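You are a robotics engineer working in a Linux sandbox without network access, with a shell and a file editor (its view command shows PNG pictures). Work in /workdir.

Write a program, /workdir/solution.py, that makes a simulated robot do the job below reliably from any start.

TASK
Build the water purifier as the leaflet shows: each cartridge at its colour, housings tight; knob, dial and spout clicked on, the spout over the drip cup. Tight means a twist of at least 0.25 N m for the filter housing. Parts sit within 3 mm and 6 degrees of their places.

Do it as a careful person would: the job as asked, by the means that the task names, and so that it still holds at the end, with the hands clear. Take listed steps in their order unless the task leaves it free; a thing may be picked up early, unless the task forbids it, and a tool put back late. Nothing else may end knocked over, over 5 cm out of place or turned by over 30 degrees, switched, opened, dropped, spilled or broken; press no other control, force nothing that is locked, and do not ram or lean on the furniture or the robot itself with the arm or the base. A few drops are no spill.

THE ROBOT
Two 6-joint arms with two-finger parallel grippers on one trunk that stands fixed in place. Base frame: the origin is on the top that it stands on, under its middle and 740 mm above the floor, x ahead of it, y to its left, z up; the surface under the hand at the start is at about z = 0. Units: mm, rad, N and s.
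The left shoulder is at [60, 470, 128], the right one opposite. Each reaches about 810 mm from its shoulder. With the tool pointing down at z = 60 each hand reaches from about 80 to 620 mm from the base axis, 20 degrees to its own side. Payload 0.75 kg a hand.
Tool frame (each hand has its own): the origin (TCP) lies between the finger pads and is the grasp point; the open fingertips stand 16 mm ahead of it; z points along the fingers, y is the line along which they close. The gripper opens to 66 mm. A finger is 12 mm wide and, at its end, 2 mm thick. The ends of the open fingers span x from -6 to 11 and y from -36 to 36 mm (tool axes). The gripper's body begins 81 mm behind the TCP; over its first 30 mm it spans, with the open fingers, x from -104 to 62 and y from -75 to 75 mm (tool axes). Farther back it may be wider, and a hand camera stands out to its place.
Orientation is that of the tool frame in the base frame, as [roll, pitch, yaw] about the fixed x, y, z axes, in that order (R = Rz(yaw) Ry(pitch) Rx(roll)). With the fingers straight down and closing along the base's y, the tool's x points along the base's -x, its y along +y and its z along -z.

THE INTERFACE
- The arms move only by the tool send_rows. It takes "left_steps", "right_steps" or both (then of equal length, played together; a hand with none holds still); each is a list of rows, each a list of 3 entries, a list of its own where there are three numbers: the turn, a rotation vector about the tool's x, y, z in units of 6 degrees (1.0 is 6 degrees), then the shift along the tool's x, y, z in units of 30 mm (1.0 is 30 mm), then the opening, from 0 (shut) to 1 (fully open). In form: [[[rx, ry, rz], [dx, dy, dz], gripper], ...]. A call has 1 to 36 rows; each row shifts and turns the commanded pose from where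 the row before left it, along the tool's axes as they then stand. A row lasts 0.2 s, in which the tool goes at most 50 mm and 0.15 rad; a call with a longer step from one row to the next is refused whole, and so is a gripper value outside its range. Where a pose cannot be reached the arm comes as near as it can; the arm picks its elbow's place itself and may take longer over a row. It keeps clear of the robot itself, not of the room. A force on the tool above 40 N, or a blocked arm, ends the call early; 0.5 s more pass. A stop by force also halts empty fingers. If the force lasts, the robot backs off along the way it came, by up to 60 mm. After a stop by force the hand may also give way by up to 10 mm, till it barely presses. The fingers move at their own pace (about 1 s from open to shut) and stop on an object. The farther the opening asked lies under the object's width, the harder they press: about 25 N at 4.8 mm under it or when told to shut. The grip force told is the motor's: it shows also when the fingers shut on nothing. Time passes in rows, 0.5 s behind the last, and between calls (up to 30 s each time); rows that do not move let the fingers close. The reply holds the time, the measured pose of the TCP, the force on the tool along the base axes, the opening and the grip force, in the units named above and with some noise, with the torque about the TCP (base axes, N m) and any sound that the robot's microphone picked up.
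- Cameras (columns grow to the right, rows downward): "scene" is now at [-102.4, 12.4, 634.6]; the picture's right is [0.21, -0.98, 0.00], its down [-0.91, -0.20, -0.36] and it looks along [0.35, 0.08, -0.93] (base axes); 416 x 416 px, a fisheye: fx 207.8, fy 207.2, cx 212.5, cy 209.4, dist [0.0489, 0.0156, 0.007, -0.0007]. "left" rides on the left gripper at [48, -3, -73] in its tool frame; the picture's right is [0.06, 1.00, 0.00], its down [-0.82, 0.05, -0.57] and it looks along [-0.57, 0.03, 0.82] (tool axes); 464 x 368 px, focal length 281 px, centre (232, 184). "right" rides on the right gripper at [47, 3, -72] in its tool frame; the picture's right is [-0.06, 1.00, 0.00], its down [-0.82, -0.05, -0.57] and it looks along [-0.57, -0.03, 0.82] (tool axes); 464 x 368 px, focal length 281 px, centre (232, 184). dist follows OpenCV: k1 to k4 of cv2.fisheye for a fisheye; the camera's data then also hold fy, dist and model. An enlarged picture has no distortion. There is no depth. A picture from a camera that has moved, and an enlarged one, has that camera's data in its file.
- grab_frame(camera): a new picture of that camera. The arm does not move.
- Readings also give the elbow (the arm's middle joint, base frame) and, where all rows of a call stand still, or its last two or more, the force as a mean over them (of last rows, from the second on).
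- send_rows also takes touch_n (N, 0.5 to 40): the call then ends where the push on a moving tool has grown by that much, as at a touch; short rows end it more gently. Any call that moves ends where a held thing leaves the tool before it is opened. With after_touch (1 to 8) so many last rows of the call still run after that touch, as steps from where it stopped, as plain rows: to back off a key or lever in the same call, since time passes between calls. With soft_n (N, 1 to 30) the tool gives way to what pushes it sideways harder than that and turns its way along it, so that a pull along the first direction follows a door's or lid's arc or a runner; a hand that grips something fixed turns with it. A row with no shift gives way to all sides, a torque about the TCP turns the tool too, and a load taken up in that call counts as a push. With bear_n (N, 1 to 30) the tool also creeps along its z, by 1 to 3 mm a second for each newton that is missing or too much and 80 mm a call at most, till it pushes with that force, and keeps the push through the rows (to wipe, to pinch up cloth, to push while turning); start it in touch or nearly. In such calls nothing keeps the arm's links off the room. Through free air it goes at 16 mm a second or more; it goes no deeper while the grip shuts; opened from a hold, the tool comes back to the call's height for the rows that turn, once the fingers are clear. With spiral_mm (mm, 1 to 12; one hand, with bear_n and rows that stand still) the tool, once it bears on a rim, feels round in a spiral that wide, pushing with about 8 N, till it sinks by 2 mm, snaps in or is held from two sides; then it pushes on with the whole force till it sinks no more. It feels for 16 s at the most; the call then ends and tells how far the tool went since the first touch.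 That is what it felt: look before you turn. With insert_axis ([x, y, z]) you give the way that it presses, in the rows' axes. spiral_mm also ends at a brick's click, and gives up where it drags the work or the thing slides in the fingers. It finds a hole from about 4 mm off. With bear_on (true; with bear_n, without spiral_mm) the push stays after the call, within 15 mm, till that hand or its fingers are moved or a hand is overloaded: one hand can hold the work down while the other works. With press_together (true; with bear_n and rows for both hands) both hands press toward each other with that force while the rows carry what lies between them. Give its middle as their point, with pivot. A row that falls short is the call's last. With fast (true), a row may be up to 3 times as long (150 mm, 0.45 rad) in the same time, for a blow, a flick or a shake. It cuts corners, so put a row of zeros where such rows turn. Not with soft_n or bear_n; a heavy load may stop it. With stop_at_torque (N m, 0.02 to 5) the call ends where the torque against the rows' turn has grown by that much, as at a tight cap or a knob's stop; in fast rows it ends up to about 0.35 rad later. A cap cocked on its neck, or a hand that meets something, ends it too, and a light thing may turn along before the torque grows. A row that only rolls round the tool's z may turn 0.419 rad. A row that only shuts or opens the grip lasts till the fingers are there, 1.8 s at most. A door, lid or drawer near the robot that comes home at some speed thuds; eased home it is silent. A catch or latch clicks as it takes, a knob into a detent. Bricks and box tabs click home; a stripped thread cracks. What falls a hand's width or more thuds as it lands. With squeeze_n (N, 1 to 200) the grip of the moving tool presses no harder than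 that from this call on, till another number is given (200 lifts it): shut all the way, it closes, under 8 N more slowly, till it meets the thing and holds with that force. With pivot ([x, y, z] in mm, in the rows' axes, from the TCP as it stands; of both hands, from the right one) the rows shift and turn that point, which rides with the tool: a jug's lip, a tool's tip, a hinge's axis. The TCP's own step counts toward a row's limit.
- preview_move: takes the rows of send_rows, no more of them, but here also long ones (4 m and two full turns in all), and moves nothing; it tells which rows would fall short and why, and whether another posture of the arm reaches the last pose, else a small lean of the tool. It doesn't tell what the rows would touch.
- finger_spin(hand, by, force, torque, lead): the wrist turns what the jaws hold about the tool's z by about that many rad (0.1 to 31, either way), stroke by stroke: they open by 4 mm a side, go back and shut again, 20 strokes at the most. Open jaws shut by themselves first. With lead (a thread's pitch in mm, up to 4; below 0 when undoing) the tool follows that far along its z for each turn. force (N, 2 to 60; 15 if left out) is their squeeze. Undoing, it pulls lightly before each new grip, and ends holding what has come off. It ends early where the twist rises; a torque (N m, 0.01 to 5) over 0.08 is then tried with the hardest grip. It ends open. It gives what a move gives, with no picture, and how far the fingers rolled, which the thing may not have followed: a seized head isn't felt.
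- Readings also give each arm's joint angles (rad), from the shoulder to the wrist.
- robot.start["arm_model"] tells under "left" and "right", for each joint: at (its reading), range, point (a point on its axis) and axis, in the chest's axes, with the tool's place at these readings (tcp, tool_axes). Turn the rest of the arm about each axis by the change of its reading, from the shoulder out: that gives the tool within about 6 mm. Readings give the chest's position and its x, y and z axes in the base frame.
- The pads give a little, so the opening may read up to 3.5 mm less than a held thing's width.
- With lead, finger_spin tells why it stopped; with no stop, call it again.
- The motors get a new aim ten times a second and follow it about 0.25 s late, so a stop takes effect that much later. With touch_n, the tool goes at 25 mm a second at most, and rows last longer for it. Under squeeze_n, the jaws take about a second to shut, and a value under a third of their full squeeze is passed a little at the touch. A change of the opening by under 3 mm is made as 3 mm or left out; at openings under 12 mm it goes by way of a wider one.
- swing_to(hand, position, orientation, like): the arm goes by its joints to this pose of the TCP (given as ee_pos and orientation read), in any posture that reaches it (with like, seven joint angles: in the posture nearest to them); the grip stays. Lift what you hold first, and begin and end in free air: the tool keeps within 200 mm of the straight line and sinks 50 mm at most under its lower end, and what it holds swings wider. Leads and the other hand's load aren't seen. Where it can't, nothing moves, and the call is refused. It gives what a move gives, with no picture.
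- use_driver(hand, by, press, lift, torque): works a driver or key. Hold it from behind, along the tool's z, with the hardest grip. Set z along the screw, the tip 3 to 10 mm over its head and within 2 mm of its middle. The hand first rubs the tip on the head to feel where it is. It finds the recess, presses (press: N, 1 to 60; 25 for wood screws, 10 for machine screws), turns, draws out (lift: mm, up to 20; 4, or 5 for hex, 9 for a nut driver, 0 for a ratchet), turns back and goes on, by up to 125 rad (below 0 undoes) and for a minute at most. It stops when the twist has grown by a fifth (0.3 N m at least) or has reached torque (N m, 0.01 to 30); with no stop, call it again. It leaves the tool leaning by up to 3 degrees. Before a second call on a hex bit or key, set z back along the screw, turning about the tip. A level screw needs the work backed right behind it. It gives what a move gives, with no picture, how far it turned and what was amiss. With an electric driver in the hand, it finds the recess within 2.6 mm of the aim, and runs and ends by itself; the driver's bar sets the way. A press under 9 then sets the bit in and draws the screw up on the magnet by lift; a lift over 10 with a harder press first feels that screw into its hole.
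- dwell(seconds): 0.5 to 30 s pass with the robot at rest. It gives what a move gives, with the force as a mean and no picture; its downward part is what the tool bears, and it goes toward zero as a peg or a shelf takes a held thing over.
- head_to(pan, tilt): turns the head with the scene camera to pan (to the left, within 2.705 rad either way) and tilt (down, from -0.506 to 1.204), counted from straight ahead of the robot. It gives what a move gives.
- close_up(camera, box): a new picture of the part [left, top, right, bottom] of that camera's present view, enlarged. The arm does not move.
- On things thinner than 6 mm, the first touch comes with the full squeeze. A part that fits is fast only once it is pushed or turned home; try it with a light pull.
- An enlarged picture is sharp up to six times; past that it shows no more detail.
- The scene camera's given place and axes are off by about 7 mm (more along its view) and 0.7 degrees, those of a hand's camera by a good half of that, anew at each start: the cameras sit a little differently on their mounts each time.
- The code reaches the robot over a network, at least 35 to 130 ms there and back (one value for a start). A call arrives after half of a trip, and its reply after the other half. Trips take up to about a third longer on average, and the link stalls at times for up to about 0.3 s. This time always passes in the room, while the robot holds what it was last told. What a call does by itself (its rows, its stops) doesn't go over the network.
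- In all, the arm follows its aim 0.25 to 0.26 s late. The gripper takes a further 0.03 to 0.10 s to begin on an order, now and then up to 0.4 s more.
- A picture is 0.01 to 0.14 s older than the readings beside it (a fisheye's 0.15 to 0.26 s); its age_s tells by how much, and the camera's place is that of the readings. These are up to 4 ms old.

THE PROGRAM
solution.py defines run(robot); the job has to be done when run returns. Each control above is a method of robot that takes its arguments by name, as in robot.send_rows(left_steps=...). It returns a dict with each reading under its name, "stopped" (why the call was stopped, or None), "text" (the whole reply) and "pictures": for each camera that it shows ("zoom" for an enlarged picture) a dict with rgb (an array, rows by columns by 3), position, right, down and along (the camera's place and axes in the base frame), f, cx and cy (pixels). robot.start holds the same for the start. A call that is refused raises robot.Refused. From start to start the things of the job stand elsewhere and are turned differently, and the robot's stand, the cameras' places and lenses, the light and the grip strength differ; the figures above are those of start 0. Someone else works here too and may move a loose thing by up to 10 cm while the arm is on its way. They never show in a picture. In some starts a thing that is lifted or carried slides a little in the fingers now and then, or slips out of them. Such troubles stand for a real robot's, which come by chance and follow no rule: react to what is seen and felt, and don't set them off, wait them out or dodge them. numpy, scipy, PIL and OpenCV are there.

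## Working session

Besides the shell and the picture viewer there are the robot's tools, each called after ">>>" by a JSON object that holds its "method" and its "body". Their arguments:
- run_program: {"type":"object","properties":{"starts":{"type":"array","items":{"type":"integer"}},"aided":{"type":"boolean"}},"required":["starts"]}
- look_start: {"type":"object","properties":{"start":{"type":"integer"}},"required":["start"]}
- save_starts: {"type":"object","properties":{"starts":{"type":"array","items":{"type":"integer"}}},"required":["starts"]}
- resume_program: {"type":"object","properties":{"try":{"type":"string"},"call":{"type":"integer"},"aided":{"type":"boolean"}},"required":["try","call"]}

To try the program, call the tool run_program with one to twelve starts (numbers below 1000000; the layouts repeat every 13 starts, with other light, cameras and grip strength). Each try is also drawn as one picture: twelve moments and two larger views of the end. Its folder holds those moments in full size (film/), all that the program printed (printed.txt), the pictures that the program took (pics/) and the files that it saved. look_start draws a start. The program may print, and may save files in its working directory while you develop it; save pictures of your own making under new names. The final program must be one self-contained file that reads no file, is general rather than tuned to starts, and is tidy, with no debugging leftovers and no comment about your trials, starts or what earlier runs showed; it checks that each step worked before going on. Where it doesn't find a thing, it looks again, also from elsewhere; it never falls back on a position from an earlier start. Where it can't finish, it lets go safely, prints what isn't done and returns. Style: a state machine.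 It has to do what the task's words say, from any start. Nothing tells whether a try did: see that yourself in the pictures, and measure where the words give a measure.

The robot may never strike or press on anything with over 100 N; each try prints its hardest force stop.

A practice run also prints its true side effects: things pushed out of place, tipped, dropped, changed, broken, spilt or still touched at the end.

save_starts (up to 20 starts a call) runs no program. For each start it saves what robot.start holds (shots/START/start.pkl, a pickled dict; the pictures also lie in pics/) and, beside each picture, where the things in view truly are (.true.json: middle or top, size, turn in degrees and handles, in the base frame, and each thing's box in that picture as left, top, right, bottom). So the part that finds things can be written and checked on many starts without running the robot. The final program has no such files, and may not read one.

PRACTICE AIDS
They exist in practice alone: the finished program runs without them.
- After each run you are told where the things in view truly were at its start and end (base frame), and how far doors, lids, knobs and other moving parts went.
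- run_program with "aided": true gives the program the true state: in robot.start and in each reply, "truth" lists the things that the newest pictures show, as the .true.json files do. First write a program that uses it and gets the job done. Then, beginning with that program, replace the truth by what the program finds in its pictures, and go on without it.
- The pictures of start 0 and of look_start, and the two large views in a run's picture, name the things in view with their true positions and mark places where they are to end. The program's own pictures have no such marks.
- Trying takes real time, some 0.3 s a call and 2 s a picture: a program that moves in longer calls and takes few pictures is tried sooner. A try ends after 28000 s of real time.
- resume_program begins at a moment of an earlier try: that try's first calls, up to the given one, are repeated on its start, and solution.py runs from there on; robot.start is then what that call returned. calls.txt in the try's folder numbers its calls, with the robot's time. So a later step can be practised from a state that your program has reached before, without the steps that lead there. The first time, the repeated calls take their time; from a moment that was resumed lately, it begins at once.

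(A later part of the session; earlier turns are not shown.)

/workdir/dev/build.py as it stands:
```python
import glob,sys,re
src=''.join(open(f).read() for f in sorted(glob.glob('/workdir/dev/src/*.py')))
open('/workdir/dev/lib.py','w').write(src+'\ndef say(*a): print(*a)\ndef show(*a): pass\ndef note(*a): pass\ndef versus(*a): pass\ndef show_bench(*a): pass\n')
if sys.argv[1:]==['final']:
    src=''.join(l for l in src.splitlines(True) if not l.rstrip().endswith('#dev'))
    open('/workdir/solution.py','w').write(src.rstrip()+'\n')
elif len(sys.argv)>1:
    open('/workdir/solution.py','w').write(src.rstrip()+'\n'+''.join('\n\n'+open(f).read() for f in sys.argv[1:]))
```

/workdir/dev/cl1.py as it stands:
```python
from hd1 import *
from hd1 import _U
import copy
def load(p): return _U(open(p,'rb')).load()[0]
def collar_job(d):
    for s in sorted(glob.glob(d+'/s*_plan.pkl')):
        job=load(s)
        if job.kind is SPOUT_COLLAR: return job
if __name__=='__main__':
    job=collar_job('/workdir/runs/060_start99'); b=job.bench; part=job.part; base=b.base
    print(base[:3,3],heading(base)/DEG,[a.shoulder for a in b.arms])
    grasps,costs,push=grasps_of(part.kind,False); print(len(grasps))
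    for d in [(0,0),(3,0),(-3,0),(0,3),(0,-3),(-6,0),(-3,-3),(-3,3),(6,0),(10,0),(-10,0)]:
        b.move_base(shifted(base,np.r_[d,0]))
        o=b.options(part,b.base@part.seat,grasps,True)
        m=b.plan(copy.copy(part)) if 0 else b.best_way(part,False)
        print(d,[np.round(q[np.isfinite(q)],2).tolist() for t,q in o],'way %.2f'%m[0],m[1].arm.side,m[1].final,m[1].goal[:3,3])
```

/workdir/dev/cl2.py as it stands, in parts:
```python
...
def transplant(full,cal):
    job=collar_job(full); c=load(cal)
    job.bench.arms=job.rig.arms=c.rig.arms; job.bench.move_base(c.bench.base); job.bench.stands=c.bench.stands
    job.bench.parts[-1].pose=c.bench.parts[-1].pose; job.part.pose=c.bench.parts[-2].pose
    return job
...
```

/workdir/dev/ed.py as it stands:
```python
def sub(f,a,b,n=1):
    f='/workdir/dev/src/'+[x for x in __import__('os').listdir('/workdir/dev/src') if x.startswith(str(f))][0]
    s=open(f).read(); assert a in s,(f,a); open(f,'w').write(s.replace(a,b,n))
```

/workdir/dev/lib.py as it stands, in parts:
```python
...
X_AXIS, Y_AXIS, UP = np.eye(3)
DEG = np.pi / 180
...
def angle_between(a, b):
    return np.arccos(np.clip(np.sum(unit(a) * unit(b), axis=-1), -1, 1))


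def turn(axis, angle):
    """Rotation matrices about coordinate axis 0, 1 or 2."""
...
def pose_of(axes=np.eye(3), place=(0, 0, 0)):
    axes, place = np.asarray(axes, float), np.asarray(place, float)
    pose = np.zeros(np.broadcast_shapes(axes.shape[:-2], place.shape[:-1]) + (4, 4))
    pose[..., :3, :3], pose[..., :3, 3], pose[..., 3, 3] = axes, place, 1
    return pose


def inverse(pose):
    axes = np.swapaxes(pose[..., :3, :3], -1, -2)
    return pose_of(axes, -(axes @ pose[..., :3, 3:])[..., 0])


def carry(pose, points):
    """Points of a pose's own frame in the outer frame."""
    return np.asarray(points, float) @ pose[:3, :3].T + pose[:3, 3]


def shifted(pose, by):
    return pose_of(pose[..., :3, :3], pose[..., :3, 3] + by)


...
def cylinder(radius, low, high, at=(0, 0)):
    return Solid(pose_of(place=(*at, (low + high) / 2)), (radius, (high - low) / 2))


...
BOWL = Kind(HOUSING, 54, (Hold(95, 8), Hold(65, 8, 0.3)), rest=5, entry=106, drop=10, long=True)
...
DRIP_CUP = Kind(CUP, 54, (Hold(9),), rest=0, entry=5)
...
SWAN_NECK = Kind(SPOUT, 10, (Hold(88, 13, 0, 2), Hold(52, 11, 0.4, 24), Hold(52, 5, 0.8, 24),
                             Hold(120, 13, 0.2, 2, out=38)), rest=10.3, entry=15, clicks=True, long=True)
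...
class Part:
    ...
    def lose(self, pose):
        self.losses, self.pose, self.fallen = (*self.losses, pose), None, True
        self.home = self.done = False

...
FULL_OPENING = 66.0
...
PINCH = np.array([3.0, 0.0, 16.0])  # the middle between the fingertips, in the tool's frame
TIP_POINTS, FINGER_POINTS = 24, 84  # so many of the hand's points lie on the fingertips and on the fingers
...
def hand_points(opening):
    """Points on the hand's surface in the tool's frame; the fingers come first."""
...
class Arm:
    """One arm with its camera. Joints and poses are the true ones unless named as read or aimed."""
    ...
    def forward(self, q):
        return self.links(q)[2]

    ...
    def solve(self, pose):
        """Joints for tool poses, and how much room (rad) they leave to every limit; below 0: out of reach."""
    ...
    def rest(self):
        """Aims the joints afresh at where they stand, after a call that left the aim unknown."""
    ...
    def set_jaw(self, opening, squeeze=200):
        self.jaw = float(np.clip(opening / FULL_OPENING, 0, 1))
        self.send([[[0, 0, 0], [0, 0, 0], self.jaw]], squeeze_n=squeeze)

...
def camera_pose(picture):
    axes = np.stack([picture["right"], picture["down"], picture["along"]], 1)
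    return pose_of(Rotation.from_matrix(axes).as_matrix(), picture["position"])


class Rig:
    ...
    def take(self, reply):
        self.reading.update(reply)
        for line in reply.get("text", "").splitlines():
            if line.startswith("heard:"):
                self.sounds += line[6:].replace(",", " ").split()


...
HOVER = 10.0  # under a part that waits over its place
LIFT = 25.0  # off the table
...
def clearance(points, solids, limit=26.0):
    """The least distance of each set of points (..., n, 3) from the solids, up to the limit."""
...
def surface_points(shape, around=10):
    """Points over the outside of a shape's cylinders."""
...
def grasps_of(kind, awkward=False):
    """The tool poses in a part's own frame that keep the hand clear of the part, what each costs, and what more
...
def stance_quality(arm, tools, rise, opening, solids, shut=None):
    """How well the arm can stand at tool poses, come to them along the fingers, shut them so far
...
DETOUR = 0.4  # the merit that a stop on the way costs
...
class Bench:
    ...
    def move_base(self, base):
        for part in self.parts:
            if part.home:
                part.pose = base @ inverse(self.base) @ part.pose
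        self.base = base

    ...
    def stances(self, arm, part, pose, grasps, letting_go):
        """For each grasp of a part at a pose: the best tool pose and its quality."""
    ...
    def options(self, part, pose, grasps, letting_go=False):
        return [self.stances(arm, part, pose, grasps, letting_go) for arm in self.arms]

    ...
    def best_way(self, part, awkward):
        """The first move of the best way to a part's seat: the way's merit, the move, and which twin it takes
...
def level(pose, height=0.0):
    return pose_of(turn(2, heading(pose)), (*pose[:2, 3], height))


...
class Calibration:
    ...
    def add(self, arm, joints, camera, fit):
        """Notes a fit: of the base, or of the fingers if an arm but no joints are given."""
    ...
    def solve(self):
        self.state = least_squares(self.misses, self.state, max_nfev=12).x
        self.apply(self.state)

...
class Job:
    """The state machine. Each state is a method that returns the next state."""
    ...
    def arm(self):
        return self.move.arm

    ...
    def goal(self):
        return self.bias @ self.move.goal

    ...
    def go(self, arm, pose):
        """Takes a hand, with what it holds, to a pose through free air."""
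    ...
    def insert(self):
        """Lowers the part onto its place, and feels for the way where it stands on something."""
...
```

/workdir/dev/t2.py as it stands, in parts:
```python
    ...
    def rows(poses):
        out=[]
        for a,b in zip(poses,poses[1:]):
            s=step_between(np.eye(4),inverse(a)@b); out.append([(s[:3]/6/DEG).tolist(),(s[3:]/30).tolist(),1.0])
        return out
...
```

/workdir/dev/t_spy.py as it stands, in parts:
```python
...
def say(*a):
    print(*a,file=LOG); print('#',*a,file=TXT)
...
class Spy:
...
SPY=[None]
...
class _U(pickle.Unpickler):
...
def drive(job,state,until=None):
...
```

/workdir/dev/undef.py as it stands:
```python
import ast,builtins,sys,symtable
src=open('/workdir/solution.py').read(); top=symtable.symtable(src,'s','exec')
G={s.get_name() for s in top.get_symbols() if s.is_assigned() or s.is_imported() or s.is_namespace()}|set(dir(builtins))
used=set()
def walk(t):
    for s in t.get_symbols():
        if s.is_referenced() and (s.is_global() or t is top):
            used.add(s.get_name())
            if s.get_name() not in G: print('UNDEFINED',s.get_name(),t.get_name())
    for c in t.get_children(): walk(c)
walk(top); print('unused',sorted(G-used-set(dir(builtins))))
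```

```bash
cd /workdir/dev; cat > cl4.py <<'EOF'
from cl2 import *
import os
c=load('/workdir/runs/071_start112/s0047_choose.pkl')
fs=sorted(glob.glob('/workdir/runs/070_start112/pics/*_left.json')+glob.glob('/workdir/runs/070_start112/pics/*_right.json'),key=lambda f:int(os.path.basename(f).split('_')[0]))
for f in fs[-95:-45]:
    n,side=os.path.basename(f)[:-5].split('_'); arm=c.rig.arms[side=='right']; j=json.load(open(f))
    read=camera_pose(j)@inverse(arm.told_mount)
    keep=arm.shoulder; arm.shoulder=arm.told_shoulder; q=arm.solve(read)[0]; arm.shoulder=keep
    pose=arm.forward(q+arm.offsets)
    print(n,side,'tcp',pose[:3,3].round(),'ahead',carry(pose,PINCH+60*UP).round(),'lean %.0f'%(angle_between(pose[:3,2],-UP)/DEG),'z',pose[:3,2],'xz %.2f'%pose[2,0])
EOF
python3 cl4.py
```

```text
684 left tcp [278. -88.  47.] ahead [281. -95. -29.] lean 8 z [ 0.05 -0.13 -0.99] xz -0.14
688 left tcp [211.  84.  85.] ahead [208.  76.   9.] lean 9 z [-0.05 -0.14 -0.99] xz -0.15
689 left tcp [211.  84.  85.] ahead [208.  76.   9.] lean 9 z [-0.05 -0.14 -0.99] xz -0.15
708 left tcp [213.  92. 117.] ahead [210.  83.  42.] lean 9 z [-0.05 -0.15 -0.99] xz -0.16
720 left tcp [216.  97. 127.] ahead [211.  79.  53.] lean 16 z [-0.09 -0.27 -0.96] xz -0.28
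733 right tcp [ 224. -358.   84.] ahead [ 204. -371.   12.] lean 16 z [-0.24 -0.15 -0.96] xz 0.28
741 right tcp [ 214. -370.   51.] ahead [ 194. -383.  -21.] lean 16 z [-0.23 -0.15 -0.96] xz 0.28
744 right tcp [ 413. -138.   57.] ahead [ 395. -154.  -15.] lean 17 z [-0.22 -0.19 -0.96] xz 0.29
751 right tcp [ 425. -129.   84.] ahead [ 407. -146.   12.] lean 17 z [-0.21 -0.2  -0.96] xz 0.29
764 left tcp [ 375. -120.   70.] ahead [ 411. -143.    7.] lean 37 z [ 0.5  -0.32 -0.8 ] xz -0.60
768 left tcp [ 374. -121.   71.] ahead [ 414. -148.   12.] lean 37 z [ 0.5  -0.33 -0.8 ] xz 0.60
779 left tcp [ 398. -137.   42.] ahead [ 438. -163.  -17.] lean 37 z [ 0.5  -0.33 -0.8 ] xz 0.60
783 left tcp [151.  84.  79.] ahead [116.  49.  21.] lean 38 z [-0.44 -0.43 -0.79] xz 0.61
784 left tcp [151.  83.  79.] ahead [116.  49.  21.] lean 38 z [-0.44 -0.43 -0.79] xz 0.61
804 left tcp [176. 111.  95.] ahead [141.  77.  37.] lean 37 z [-0.44 -0.42 -0.8 ] xz 0.61
817 left tcp [439. 338.  71.] ahead [400. 351.   7.] lean 30 z [-0.48  0.15 -0.86] xz 0.50
828 left tcp [402. 350.  43.] ahead [363. 362. -21.] lean 30 z [-0.48  0.15 -0.86] xz 0.50
831 left tcp [147.  84.  85.] ahead [124.  51.  21.] lean 30 z [-0.29 -0.41 -0.86] xz 0.50
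832 left tcp [147.  84.  85.] ahead [124.  51.  21.] lean 30 z [-0.29 -0.41 -0.86] xz 0.50
841 left tcp [161. 107. 114.] ahead [137.  74.  51.] lean 31 z [-0.3  -0.41 -0.86] xz 0.51
855 right tcp [224. 144.  76.] ahead [214. 170.   6.] lean 24 z [-0.14  0.38 -0.91] xz -0.41
863 right tcp [215. 161.  35.] ahead [205. 186. -36.] lean 23 z [-0.15  0.36 -0.92] xz -0.39
866 right tcp [ 294. -406.   49.] ahead [ 271. -394.  -22.] lean 23 z [-0.34  0.17 -0.92] xz -0.38
872 right tcp [ 317. -417.   77.] ahead [ 292. -405.    6.] lean 23 z [-0.35  0.17 -0.92] xz -0.39
885 right tcp [ 344. -384.   58.] ahead [ 289. -403.    8.] lean 47 z [-0.69 -0.23 -0.68] xz 0.73
889 right tcp [ 292. -402.   79.] ahead [ 289. -403.    3.] lean 0 z [-0.  0. -1.] xz 0.00
897 right tcp [ 295. -402.   47.] ahead [ 292. -402.  -29.] lean 0 z [-0.    0.01 -1.  ] xz -0.00
900 right tcp [ 293. -401.   46.] ahead [ 288. -402.  -30.] lean 2 z [-0.03 -0.   -1.  ] xz 0.03
906 right tcp [ 294. -400.   81.] ahead [ 291. -401.    5.] lean 0 z [-0.01  0.   -1.  ] xz 0.01
919 right tcp [ 346. -384.   56.] ahead [ 291. -402.    6.] lean 47 z [-0.69 -0.22 -0.68] xz 0.73
923 right tcp [ 293. -400.   78.] ahead [ 291. -401.    2.] lean 0 z [ 0.    0.01 -1.  ] xz -0.01
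936 right tcp [ 293. -399.   45.] ahead [ 290. -399.  -31.] lean 0 z [-0.  0. -1.] xz -0.00
939 right tcp [ 293. -401.   45.] ahead [ 289. -402.  -31.] lean 1 z [-0.02 -0.   -1.  ] xz 0.02
945 right tcp [ 293. -401.   80.] ahead [ 290. -402.    4.] lean 0 z [-0.01  0.   -1.  ] xz 0.01
958 right tcp [ 345. -387.   56.] ahead [ 290. -402.    6.] lean 47 z [-0.7  -0.19 -0.69] xz 0.73
963 right tcp [ 293. -402.   78.] ahead [ 290. -402.    2.] lean 0 z [-0.    0.01 -1.  ] xz 0.00
970 right tcp [ 294. -402.   46.] ahead [ 292. -402.  -30.] lean 0 z [ 0.  0. -1.] xz -0.01
973 right tcp [ 294. -399.   45.] ahead [ 289. -400.  -31.] lean 1 z [-0.02  0.   -1.  ] xz 0.02
980 right tcp [ 295. -401.   80.] ahead [ 291. -402.    5.] lean 1 z [-0.02  0.   -1.  ] xz 0.02
993 right tcp [ 344. -385.   59.] ahead [ 290. -404.    8.] lean 46 z [-0.68 -0.24 -0.69] xz 0.72
997 right tcp [ 291. -401.   78.] ahead [ 288. -402.    2.] lean 0 z [-0.  0. -1.] xz 0.00
1006 right tcp [ 293. -400.   46.] ahead [ 290. -400.  -30.] lean 0 z [ 0.  0. -1.] xz -0.00
1009 right tcp [ 292. -400.   46.] ahead [ 287. -402.  -30.] lean 2 z [-0.03 -0.01 -1.  ] xz 0.03
1015 right tcp [ 292. -402.   82.] ahead [ 289. -402.    6.] lean 0 z [ 0. -0. -1.] xz -0.00
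1029 right tcp [ 342. -386.   56.] ahead [ 288. -405.    6.] lean 47 z [-0.69 -0.24 -0.68] xz 0.73
1033 right tcp [ 292. -403.   79.] ahead [ 289. -403.    3.] lean 0 z [-0.    0.01 -1.  ] xz -0.00
1043 right tcp [ 290. -402.   43.] ahead [ 287. -402.  -33.] lean 1 z [-0.01  0.01 -1.  ] xz 0.00
1046 right tcp [ 290. -401.   45.] ahead [ 286. -402.  -31.] lean 1 z [-0.02  0.   -1.  ] xz 0.02
1052 right tcp [ 290. -405.   77.] ahead [ 286. -406.    1.] lean 1 z [-0.01  0.   -1.  ] xz 0.01
1065 right tcp [ 344. -384.   56.] ahead [ 290. -403.    6.] lean 47 z [-0.69 -0.24 -0.69] xz 0.73
```

```bash
cd /workdir/dev; cat > cl5.py <<'EOF'
from cl2 import *
job=transplant('/workdir/runs/060_start99','/workdir/runs/071_start112/s0047_choose.pkl'); b=job.bench; part=job.part
grasps,costs,push=grasps_of(part.kind,False)
lean=np.array([angle_between(g[:3,2],-UP)/DEG*np.sign(g[2,0]) for g in grasps]).round()
arm=b.arms[1]; base=b.base
for d in[(0,0),(2,0),(-2,0),(0,2),(0,-2),(4,0),(0,-4)]:
    b.move_base(shifted(base,np.r_[d,0]))
    print(d,'put',[[(l,round(x,2)) for l,x in zip(lean.tolist(),q.tolist()) if x>-99 and abs(l)>40] for t,q in b.options(part,b.base@part.seat,grasps,True)])
for dz,tilt in((0,0),(-.3,0),(-.6,0),(-1,0),(0,.003),(0,-.003),(1,0)):
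    p=pose_of(turn(0,tilt),(290,-402,dz)); t,q=b.stances(arm,part,p,grasps,False)
    print(dz,tilt,[(l,round(x,2),round(carry(tt,hand_points(56))[TIP_POINTS:,2].min(),1)) for l,x,tt in zip(lean.tolist(),q.tolist(),t) if abs(l)>45])
EOF
python3 cl5.py
```

```text
(0, 0) put [[(-43.0, -4.89), (-48.0, 0.07), (43.0, -4.36), (48.0, -4.83), (-43.0, -4.89), (-48.0, 0.13), (43.0, -4.35), (48.0, -4.51)], [(-43.0, -5.44), (-48.0, -4.69), (43.0, -4.99), (48.0, 0.01), (-43.0, -5.43), (-48.0, -4.69), (43.0, -4.99), (48.0, 0.03)]]
(2, 0) put [[(-43.0, -0.02), (-48.0, 0.1), (43.0, -0.02), (48.0, -4.8), (-43.0, 0.02), (-48.0, 0.16), (43.0, 0.07), (48.0, -4.48)], [(-43.0, -5.41), (-48.0, -0.06), (43.0, -4.96), (48.0, 0.09), (-43.0, -5.41), (-48.0, -0.06), (43.0, -4.96), (48.0, 0.1)]]
(-2, 0) put [[(-43.0, -4.91), (-48.0, 0.04), (43.0, -4.38), (48.0, -4.85), (-43.0, -4.91), (-48.0, 0.09), (43.0, -4.37), (48.0, -4.54)], [(-43.0, -5.46), (-48.0, -4.72), (43.0, -5.02), (48.0, -4.21), (-43.0, -5.46), (-48.0, -4.71), (43.0, -5.01), (48.0, -4.21)]]
(0, 2) put [[(-43.0, -4.89), (-48.0, 0.07), (43.0, -4.35), (48.0, -4.82), (-43.0, -4.88), (-48.0, 0.13), (43.0, -4.35), (48.0, -4.5)], [(-43.0, -5.44), (-48.0, -4.7), (43.0, -5.0), (48.0, -4.19), (-43.0, -5.44), (-48.0, -4.69), (43.0, -4.99), (48.0, 0.0)]]
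(0, -2) put [[(-43.0, -4.9), (-48.0, 0.06), (43.0, -4.36), (48.0, -4.83), (-43.0, -4.89), (-48.0, 0.12), (43.0, -4.36), (48.0, -4.51)], [(-43.0, -5.43), (-48.0, -4.69), (43.0, -4.98), (48.0, 0.02), (-43.0, -5.43), (-48.0, -4.68), (43.0, -4.98), (48.0, 0.05)]]
(4, 0) put [[(-43.0, 0.05), (-48.0, 0.12), (43.0, 0.05), (48.0, -4.78), (-43.0, 0.08), (-48.0, 0.18), (43.0, 0.13), (48.0, -4.46)], [(-43.0, -5.39), (-48.0, 0.0), (43.0, -4.94), (48.0, 0.14), (-43.0, -5.38), (-48.0, 0.0), (43.0, -4.94), (48.0, 0.15)]]
(0, -4) put [[(-43.0, -4.9), (-48.0, 0.06), (43.0, -4.37), (48.0, -4.84), (-43.0, -4.9), (-48.0, 0.12), (43.0, -4.36), (48.0, -4.52)], [(-43.0, -5.42), (-48.0, -0.09), (43.0, -4.98), (48.0, -0.02), (-43.0, -5.42), (-48.0, -0.11), (43.0, -4.97), (48.0, 0.07)]]
0 0 [(-48.0, 1.28, np.float64(12.4)), (48.0, -3.37, np.float64(3.3)), (-48.0, 1.38, np.float64(14.9)), (48.0, 1.23, np.float64(5.8))]
-0.3 0 [(-48.0, 1.27, np.float64(12.1)), (48.0, -3.47, np.float64(3.0)), (-48.0, 1.37, np.float64(14.6)), (48.0, 1.22, np.float64(5.5))]
-0.6 0 [(-48.0, 1.25, np.float64(11.8)), (48.0, -3.57, np.float64(2.7)), (-48.0, 1.36, np.float64(14.3)), (48.0, 1.21, np.float64(5.2))]
-1 0 [(-48.0, 1.24, np.float64(11.4)), (48.0, -3.71, np.float64(2.3)), (-48.0, 1.34, np.float64(13.9)), (48.0, -2.86, np.float64(4.8))]
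0 0.003 [(-48.0, 1.28, np.float64(12.5)), (48.0, -3.32, np.float64(3.7)), (-48.0, 1.38, np.float64(15.0)), (48.0, 1.23, np.float64(5.9))]
0 -0.003 [(-48.0, 1.28, np.float64(12.4)), (48.0, -3.37, np.float64(3.7)), (-48.0, 1.38, np.float64(14.9)), (48.0, 1.22, np.float64(5.6))]
1 0 [(-48.0, 1.32, np.float64(13.4)), (48.0, -3.03, np.float64(4.3)), (-48.0, 1.42, np.float64(15.9)), (48.0, 1.27, np.float64(6.8))]
```

```bash
cd /workdir/dev; cat > e.py <<'EOF'
from ed import sub
sub(80,'''            if clearance(carry(level.pose, surface_points(shape)), others) < -4:  # lying level, it would be in something
''','''            if clearance(carry(level.pose, surface_points(shape)), others) < -4:  # level, it would be in something
''')
sub(80,'''        if len(poses):
            self.go(arm, poses[0])
        return len(poses) > 0
''','''        if not len(poses):
            return False
        if arm.jaw < 1:
            arm.set_jaw(FULL_OPENING)
        self.go(arm, poses[0])
        return True
''')
sub(80,'''            if not final:
                return self.survey
''','''            if not final:
                part.stopovers += 1
                return self.survey
''')
sub(20,'''    turned: float = 0.0      # how far it has been screwed on
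''','''    stopovers: int = 0       # how often it has been set down on its way since it last went missing
    turned: float = 0.0      # how far it has been screwed on
''')
sub(20,'''        self.losses, self.pose, self.fallen = (*self.losses, pose), None, True
''','''        self.losses, self.pose, self.fallen, self.stopovers = (*self.losses, pose), None, True, 0
''')
sub(55,'''DETOUR = 0.4  # the merit that a stop on the way costs
''','''DETOUR = 0.4  # the merit that a stop on the way costs; each one after the second costs three times more
''')
sub(55,'''            merit = min(move.merit, onward[i]) - DETOUR * (i > 0)
''','''            merit = min(move.merit, onward[i]) - DETOUR * 3 ** max(part.stopovers - 1, 0) * (i > 0)
''')
sub(55,'''        rise = max(entry + HOVER, LIFT)
        quality = stance_quality(''','''        rise = max(entry + HOVER, LIFT)
        tools = shifted(tools, UP * max(-pose[2, 3], 0))  # where the part seems sunk, so does the table
        quality = stance_quality(''')
EOF
python3 e.py; python3 undef.py; python3 build.py >/dev/null
cat > cl6.py <<'EOF'
from cl2 import *
job=transplant('/workdir/runs/060_start99','/workdir/runs/071_start112/s0047_choose.pkl'); b=job.bench; part=job.part
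b.arms=b.arms[1:]
for dz,tilt in((0,0),(-1,0),(-3,0),(0,.02),(0,-.02)):
  for n in range(4 if tilt else 1):
    part.stopovers=n
    part.pose=pose_of(turn(0,tilt)@turn(1,tilt),(290,-402,dz)); w,m=b.best_way(part,False)[:2]
    print(dz,tilt,n,'%.2f %.2f'%(w,m.merit),m.final,angle_between(m.take[:3,2],-UP)/DEG,m.goal[:3,3])
EOF
python3 cl6.py
cat > t_sp.py <<'EOF'
import glob
plain_run=run
def run(robot):
    k=int(os.getcwd().split('start')[-1])
    if robot.start['t']>0:
        SPY[0]=Spy(robot); job=_U(open('/workdir/runs/071_start113/s0055_choose.pkl','rb')).load()[0]; SPY[0].n=752; job.rig.take(robot.start)
        b=job.bench
        for p in b.parts[:-1]: p.pose=b.base@p.seat; p.home=p.done=True
        for a in job.rig.arms: a.aim=a.read_joints; a.aim_known=False; a.jaw=min(a.opening/66,1)
        b.parts[-1].lose(b.parts[-1].pose); job.last_survey=None
        return drive(job,'choose')
    SPY[0]=Spy(robot); job=Job(SPY[0])
    if k>=9000:
        globals()["MOST_TRIES"]=20
        rnd=np.random.default_rng(k); plain_bring=Job.bring; plain_send=Arm.send; dropped=set(); armed=[False]
        def bring(self):
            armed[0]=self.part.name not in dropped and self.kind is SWAN_NECK; dropped.add(self.part.name)
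            try: return plain_bring(self)
            finally: armed[0]=False
        def send(self,rows,**kw):
            if not armed[0] or len(rows)<8: return plain_send(self,rows,**kw)
            armed[0]=False; n=rnd.integers(1,max(2,len(rows)//3)); jaw=min((self.opening+5)/66,1)
            plain_send(self,rows[:n]+[[a,b,jaw] for a,b,_ in rows[n:n+3]]); plain_send(self,[[[0,0,0],[0,0,0],0.]]); say('FORCED DROP at',self.pose[:3,3]); self.rest()
            return 'the held thing left the tool'
        Job.bring,Arm.send=bring,send
    drive(job,'orient',lambda job,name:name=='choose')
    for p in job.bench.parts[:13]:
        p.done=True
        if p.kind in(BOWL,DRIP_CUP): job.bench.fixtures.insert(0,cylinder(27,0,144 if p.kind is BOWL else 51,(job.bench.base@p.seat)[:2,3]))
    drive(job,'choose')
EOF
python3 build.py t_spy.py t_sp.py
```

```text
unused ['run']
0 0 0 -0.70 -0.72 True 48.0 [135.66   8.53  26.  ]
-1 0 0 -0.70 -0.72 True 48.0 [135.66   8.53  26.  ]
-3 0 0 -0.70 -0.72 True 48.0 [135.66   8.53  26.  ]
0 0.02 0 -0.24 -0.27 True 46.523114609541054 [135.66   8.53  26.  ]
0 0.02 1 -0.24 -0.27 True 46.523114609541054 [135.66   8.53  26.  ]
0 0.02 2 -0.24 -0.27 True 46.523114609541054 [135.66   8.53  26.  ]
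0 0.02 3 -0.24 -0.27 True 46.523114609541054 [135.66   8.53  26.  ]
0 -0.02 0 -0.22 -0.25 True 46.41582115708464 [135.66   8.53  26.  ]
0 -0.02 1 -0.22 -0.25 True 46.41582115708464 [135.66   8.53  26.  ]
0 -0.02 2 -0.22 -0.25 True 46.41582115708464 [135.66   8.53  26.  ]
0 -0.02 3 -0.22 -0.25 True 46.41582115708464 [135.66   8.53  26.  ]
```

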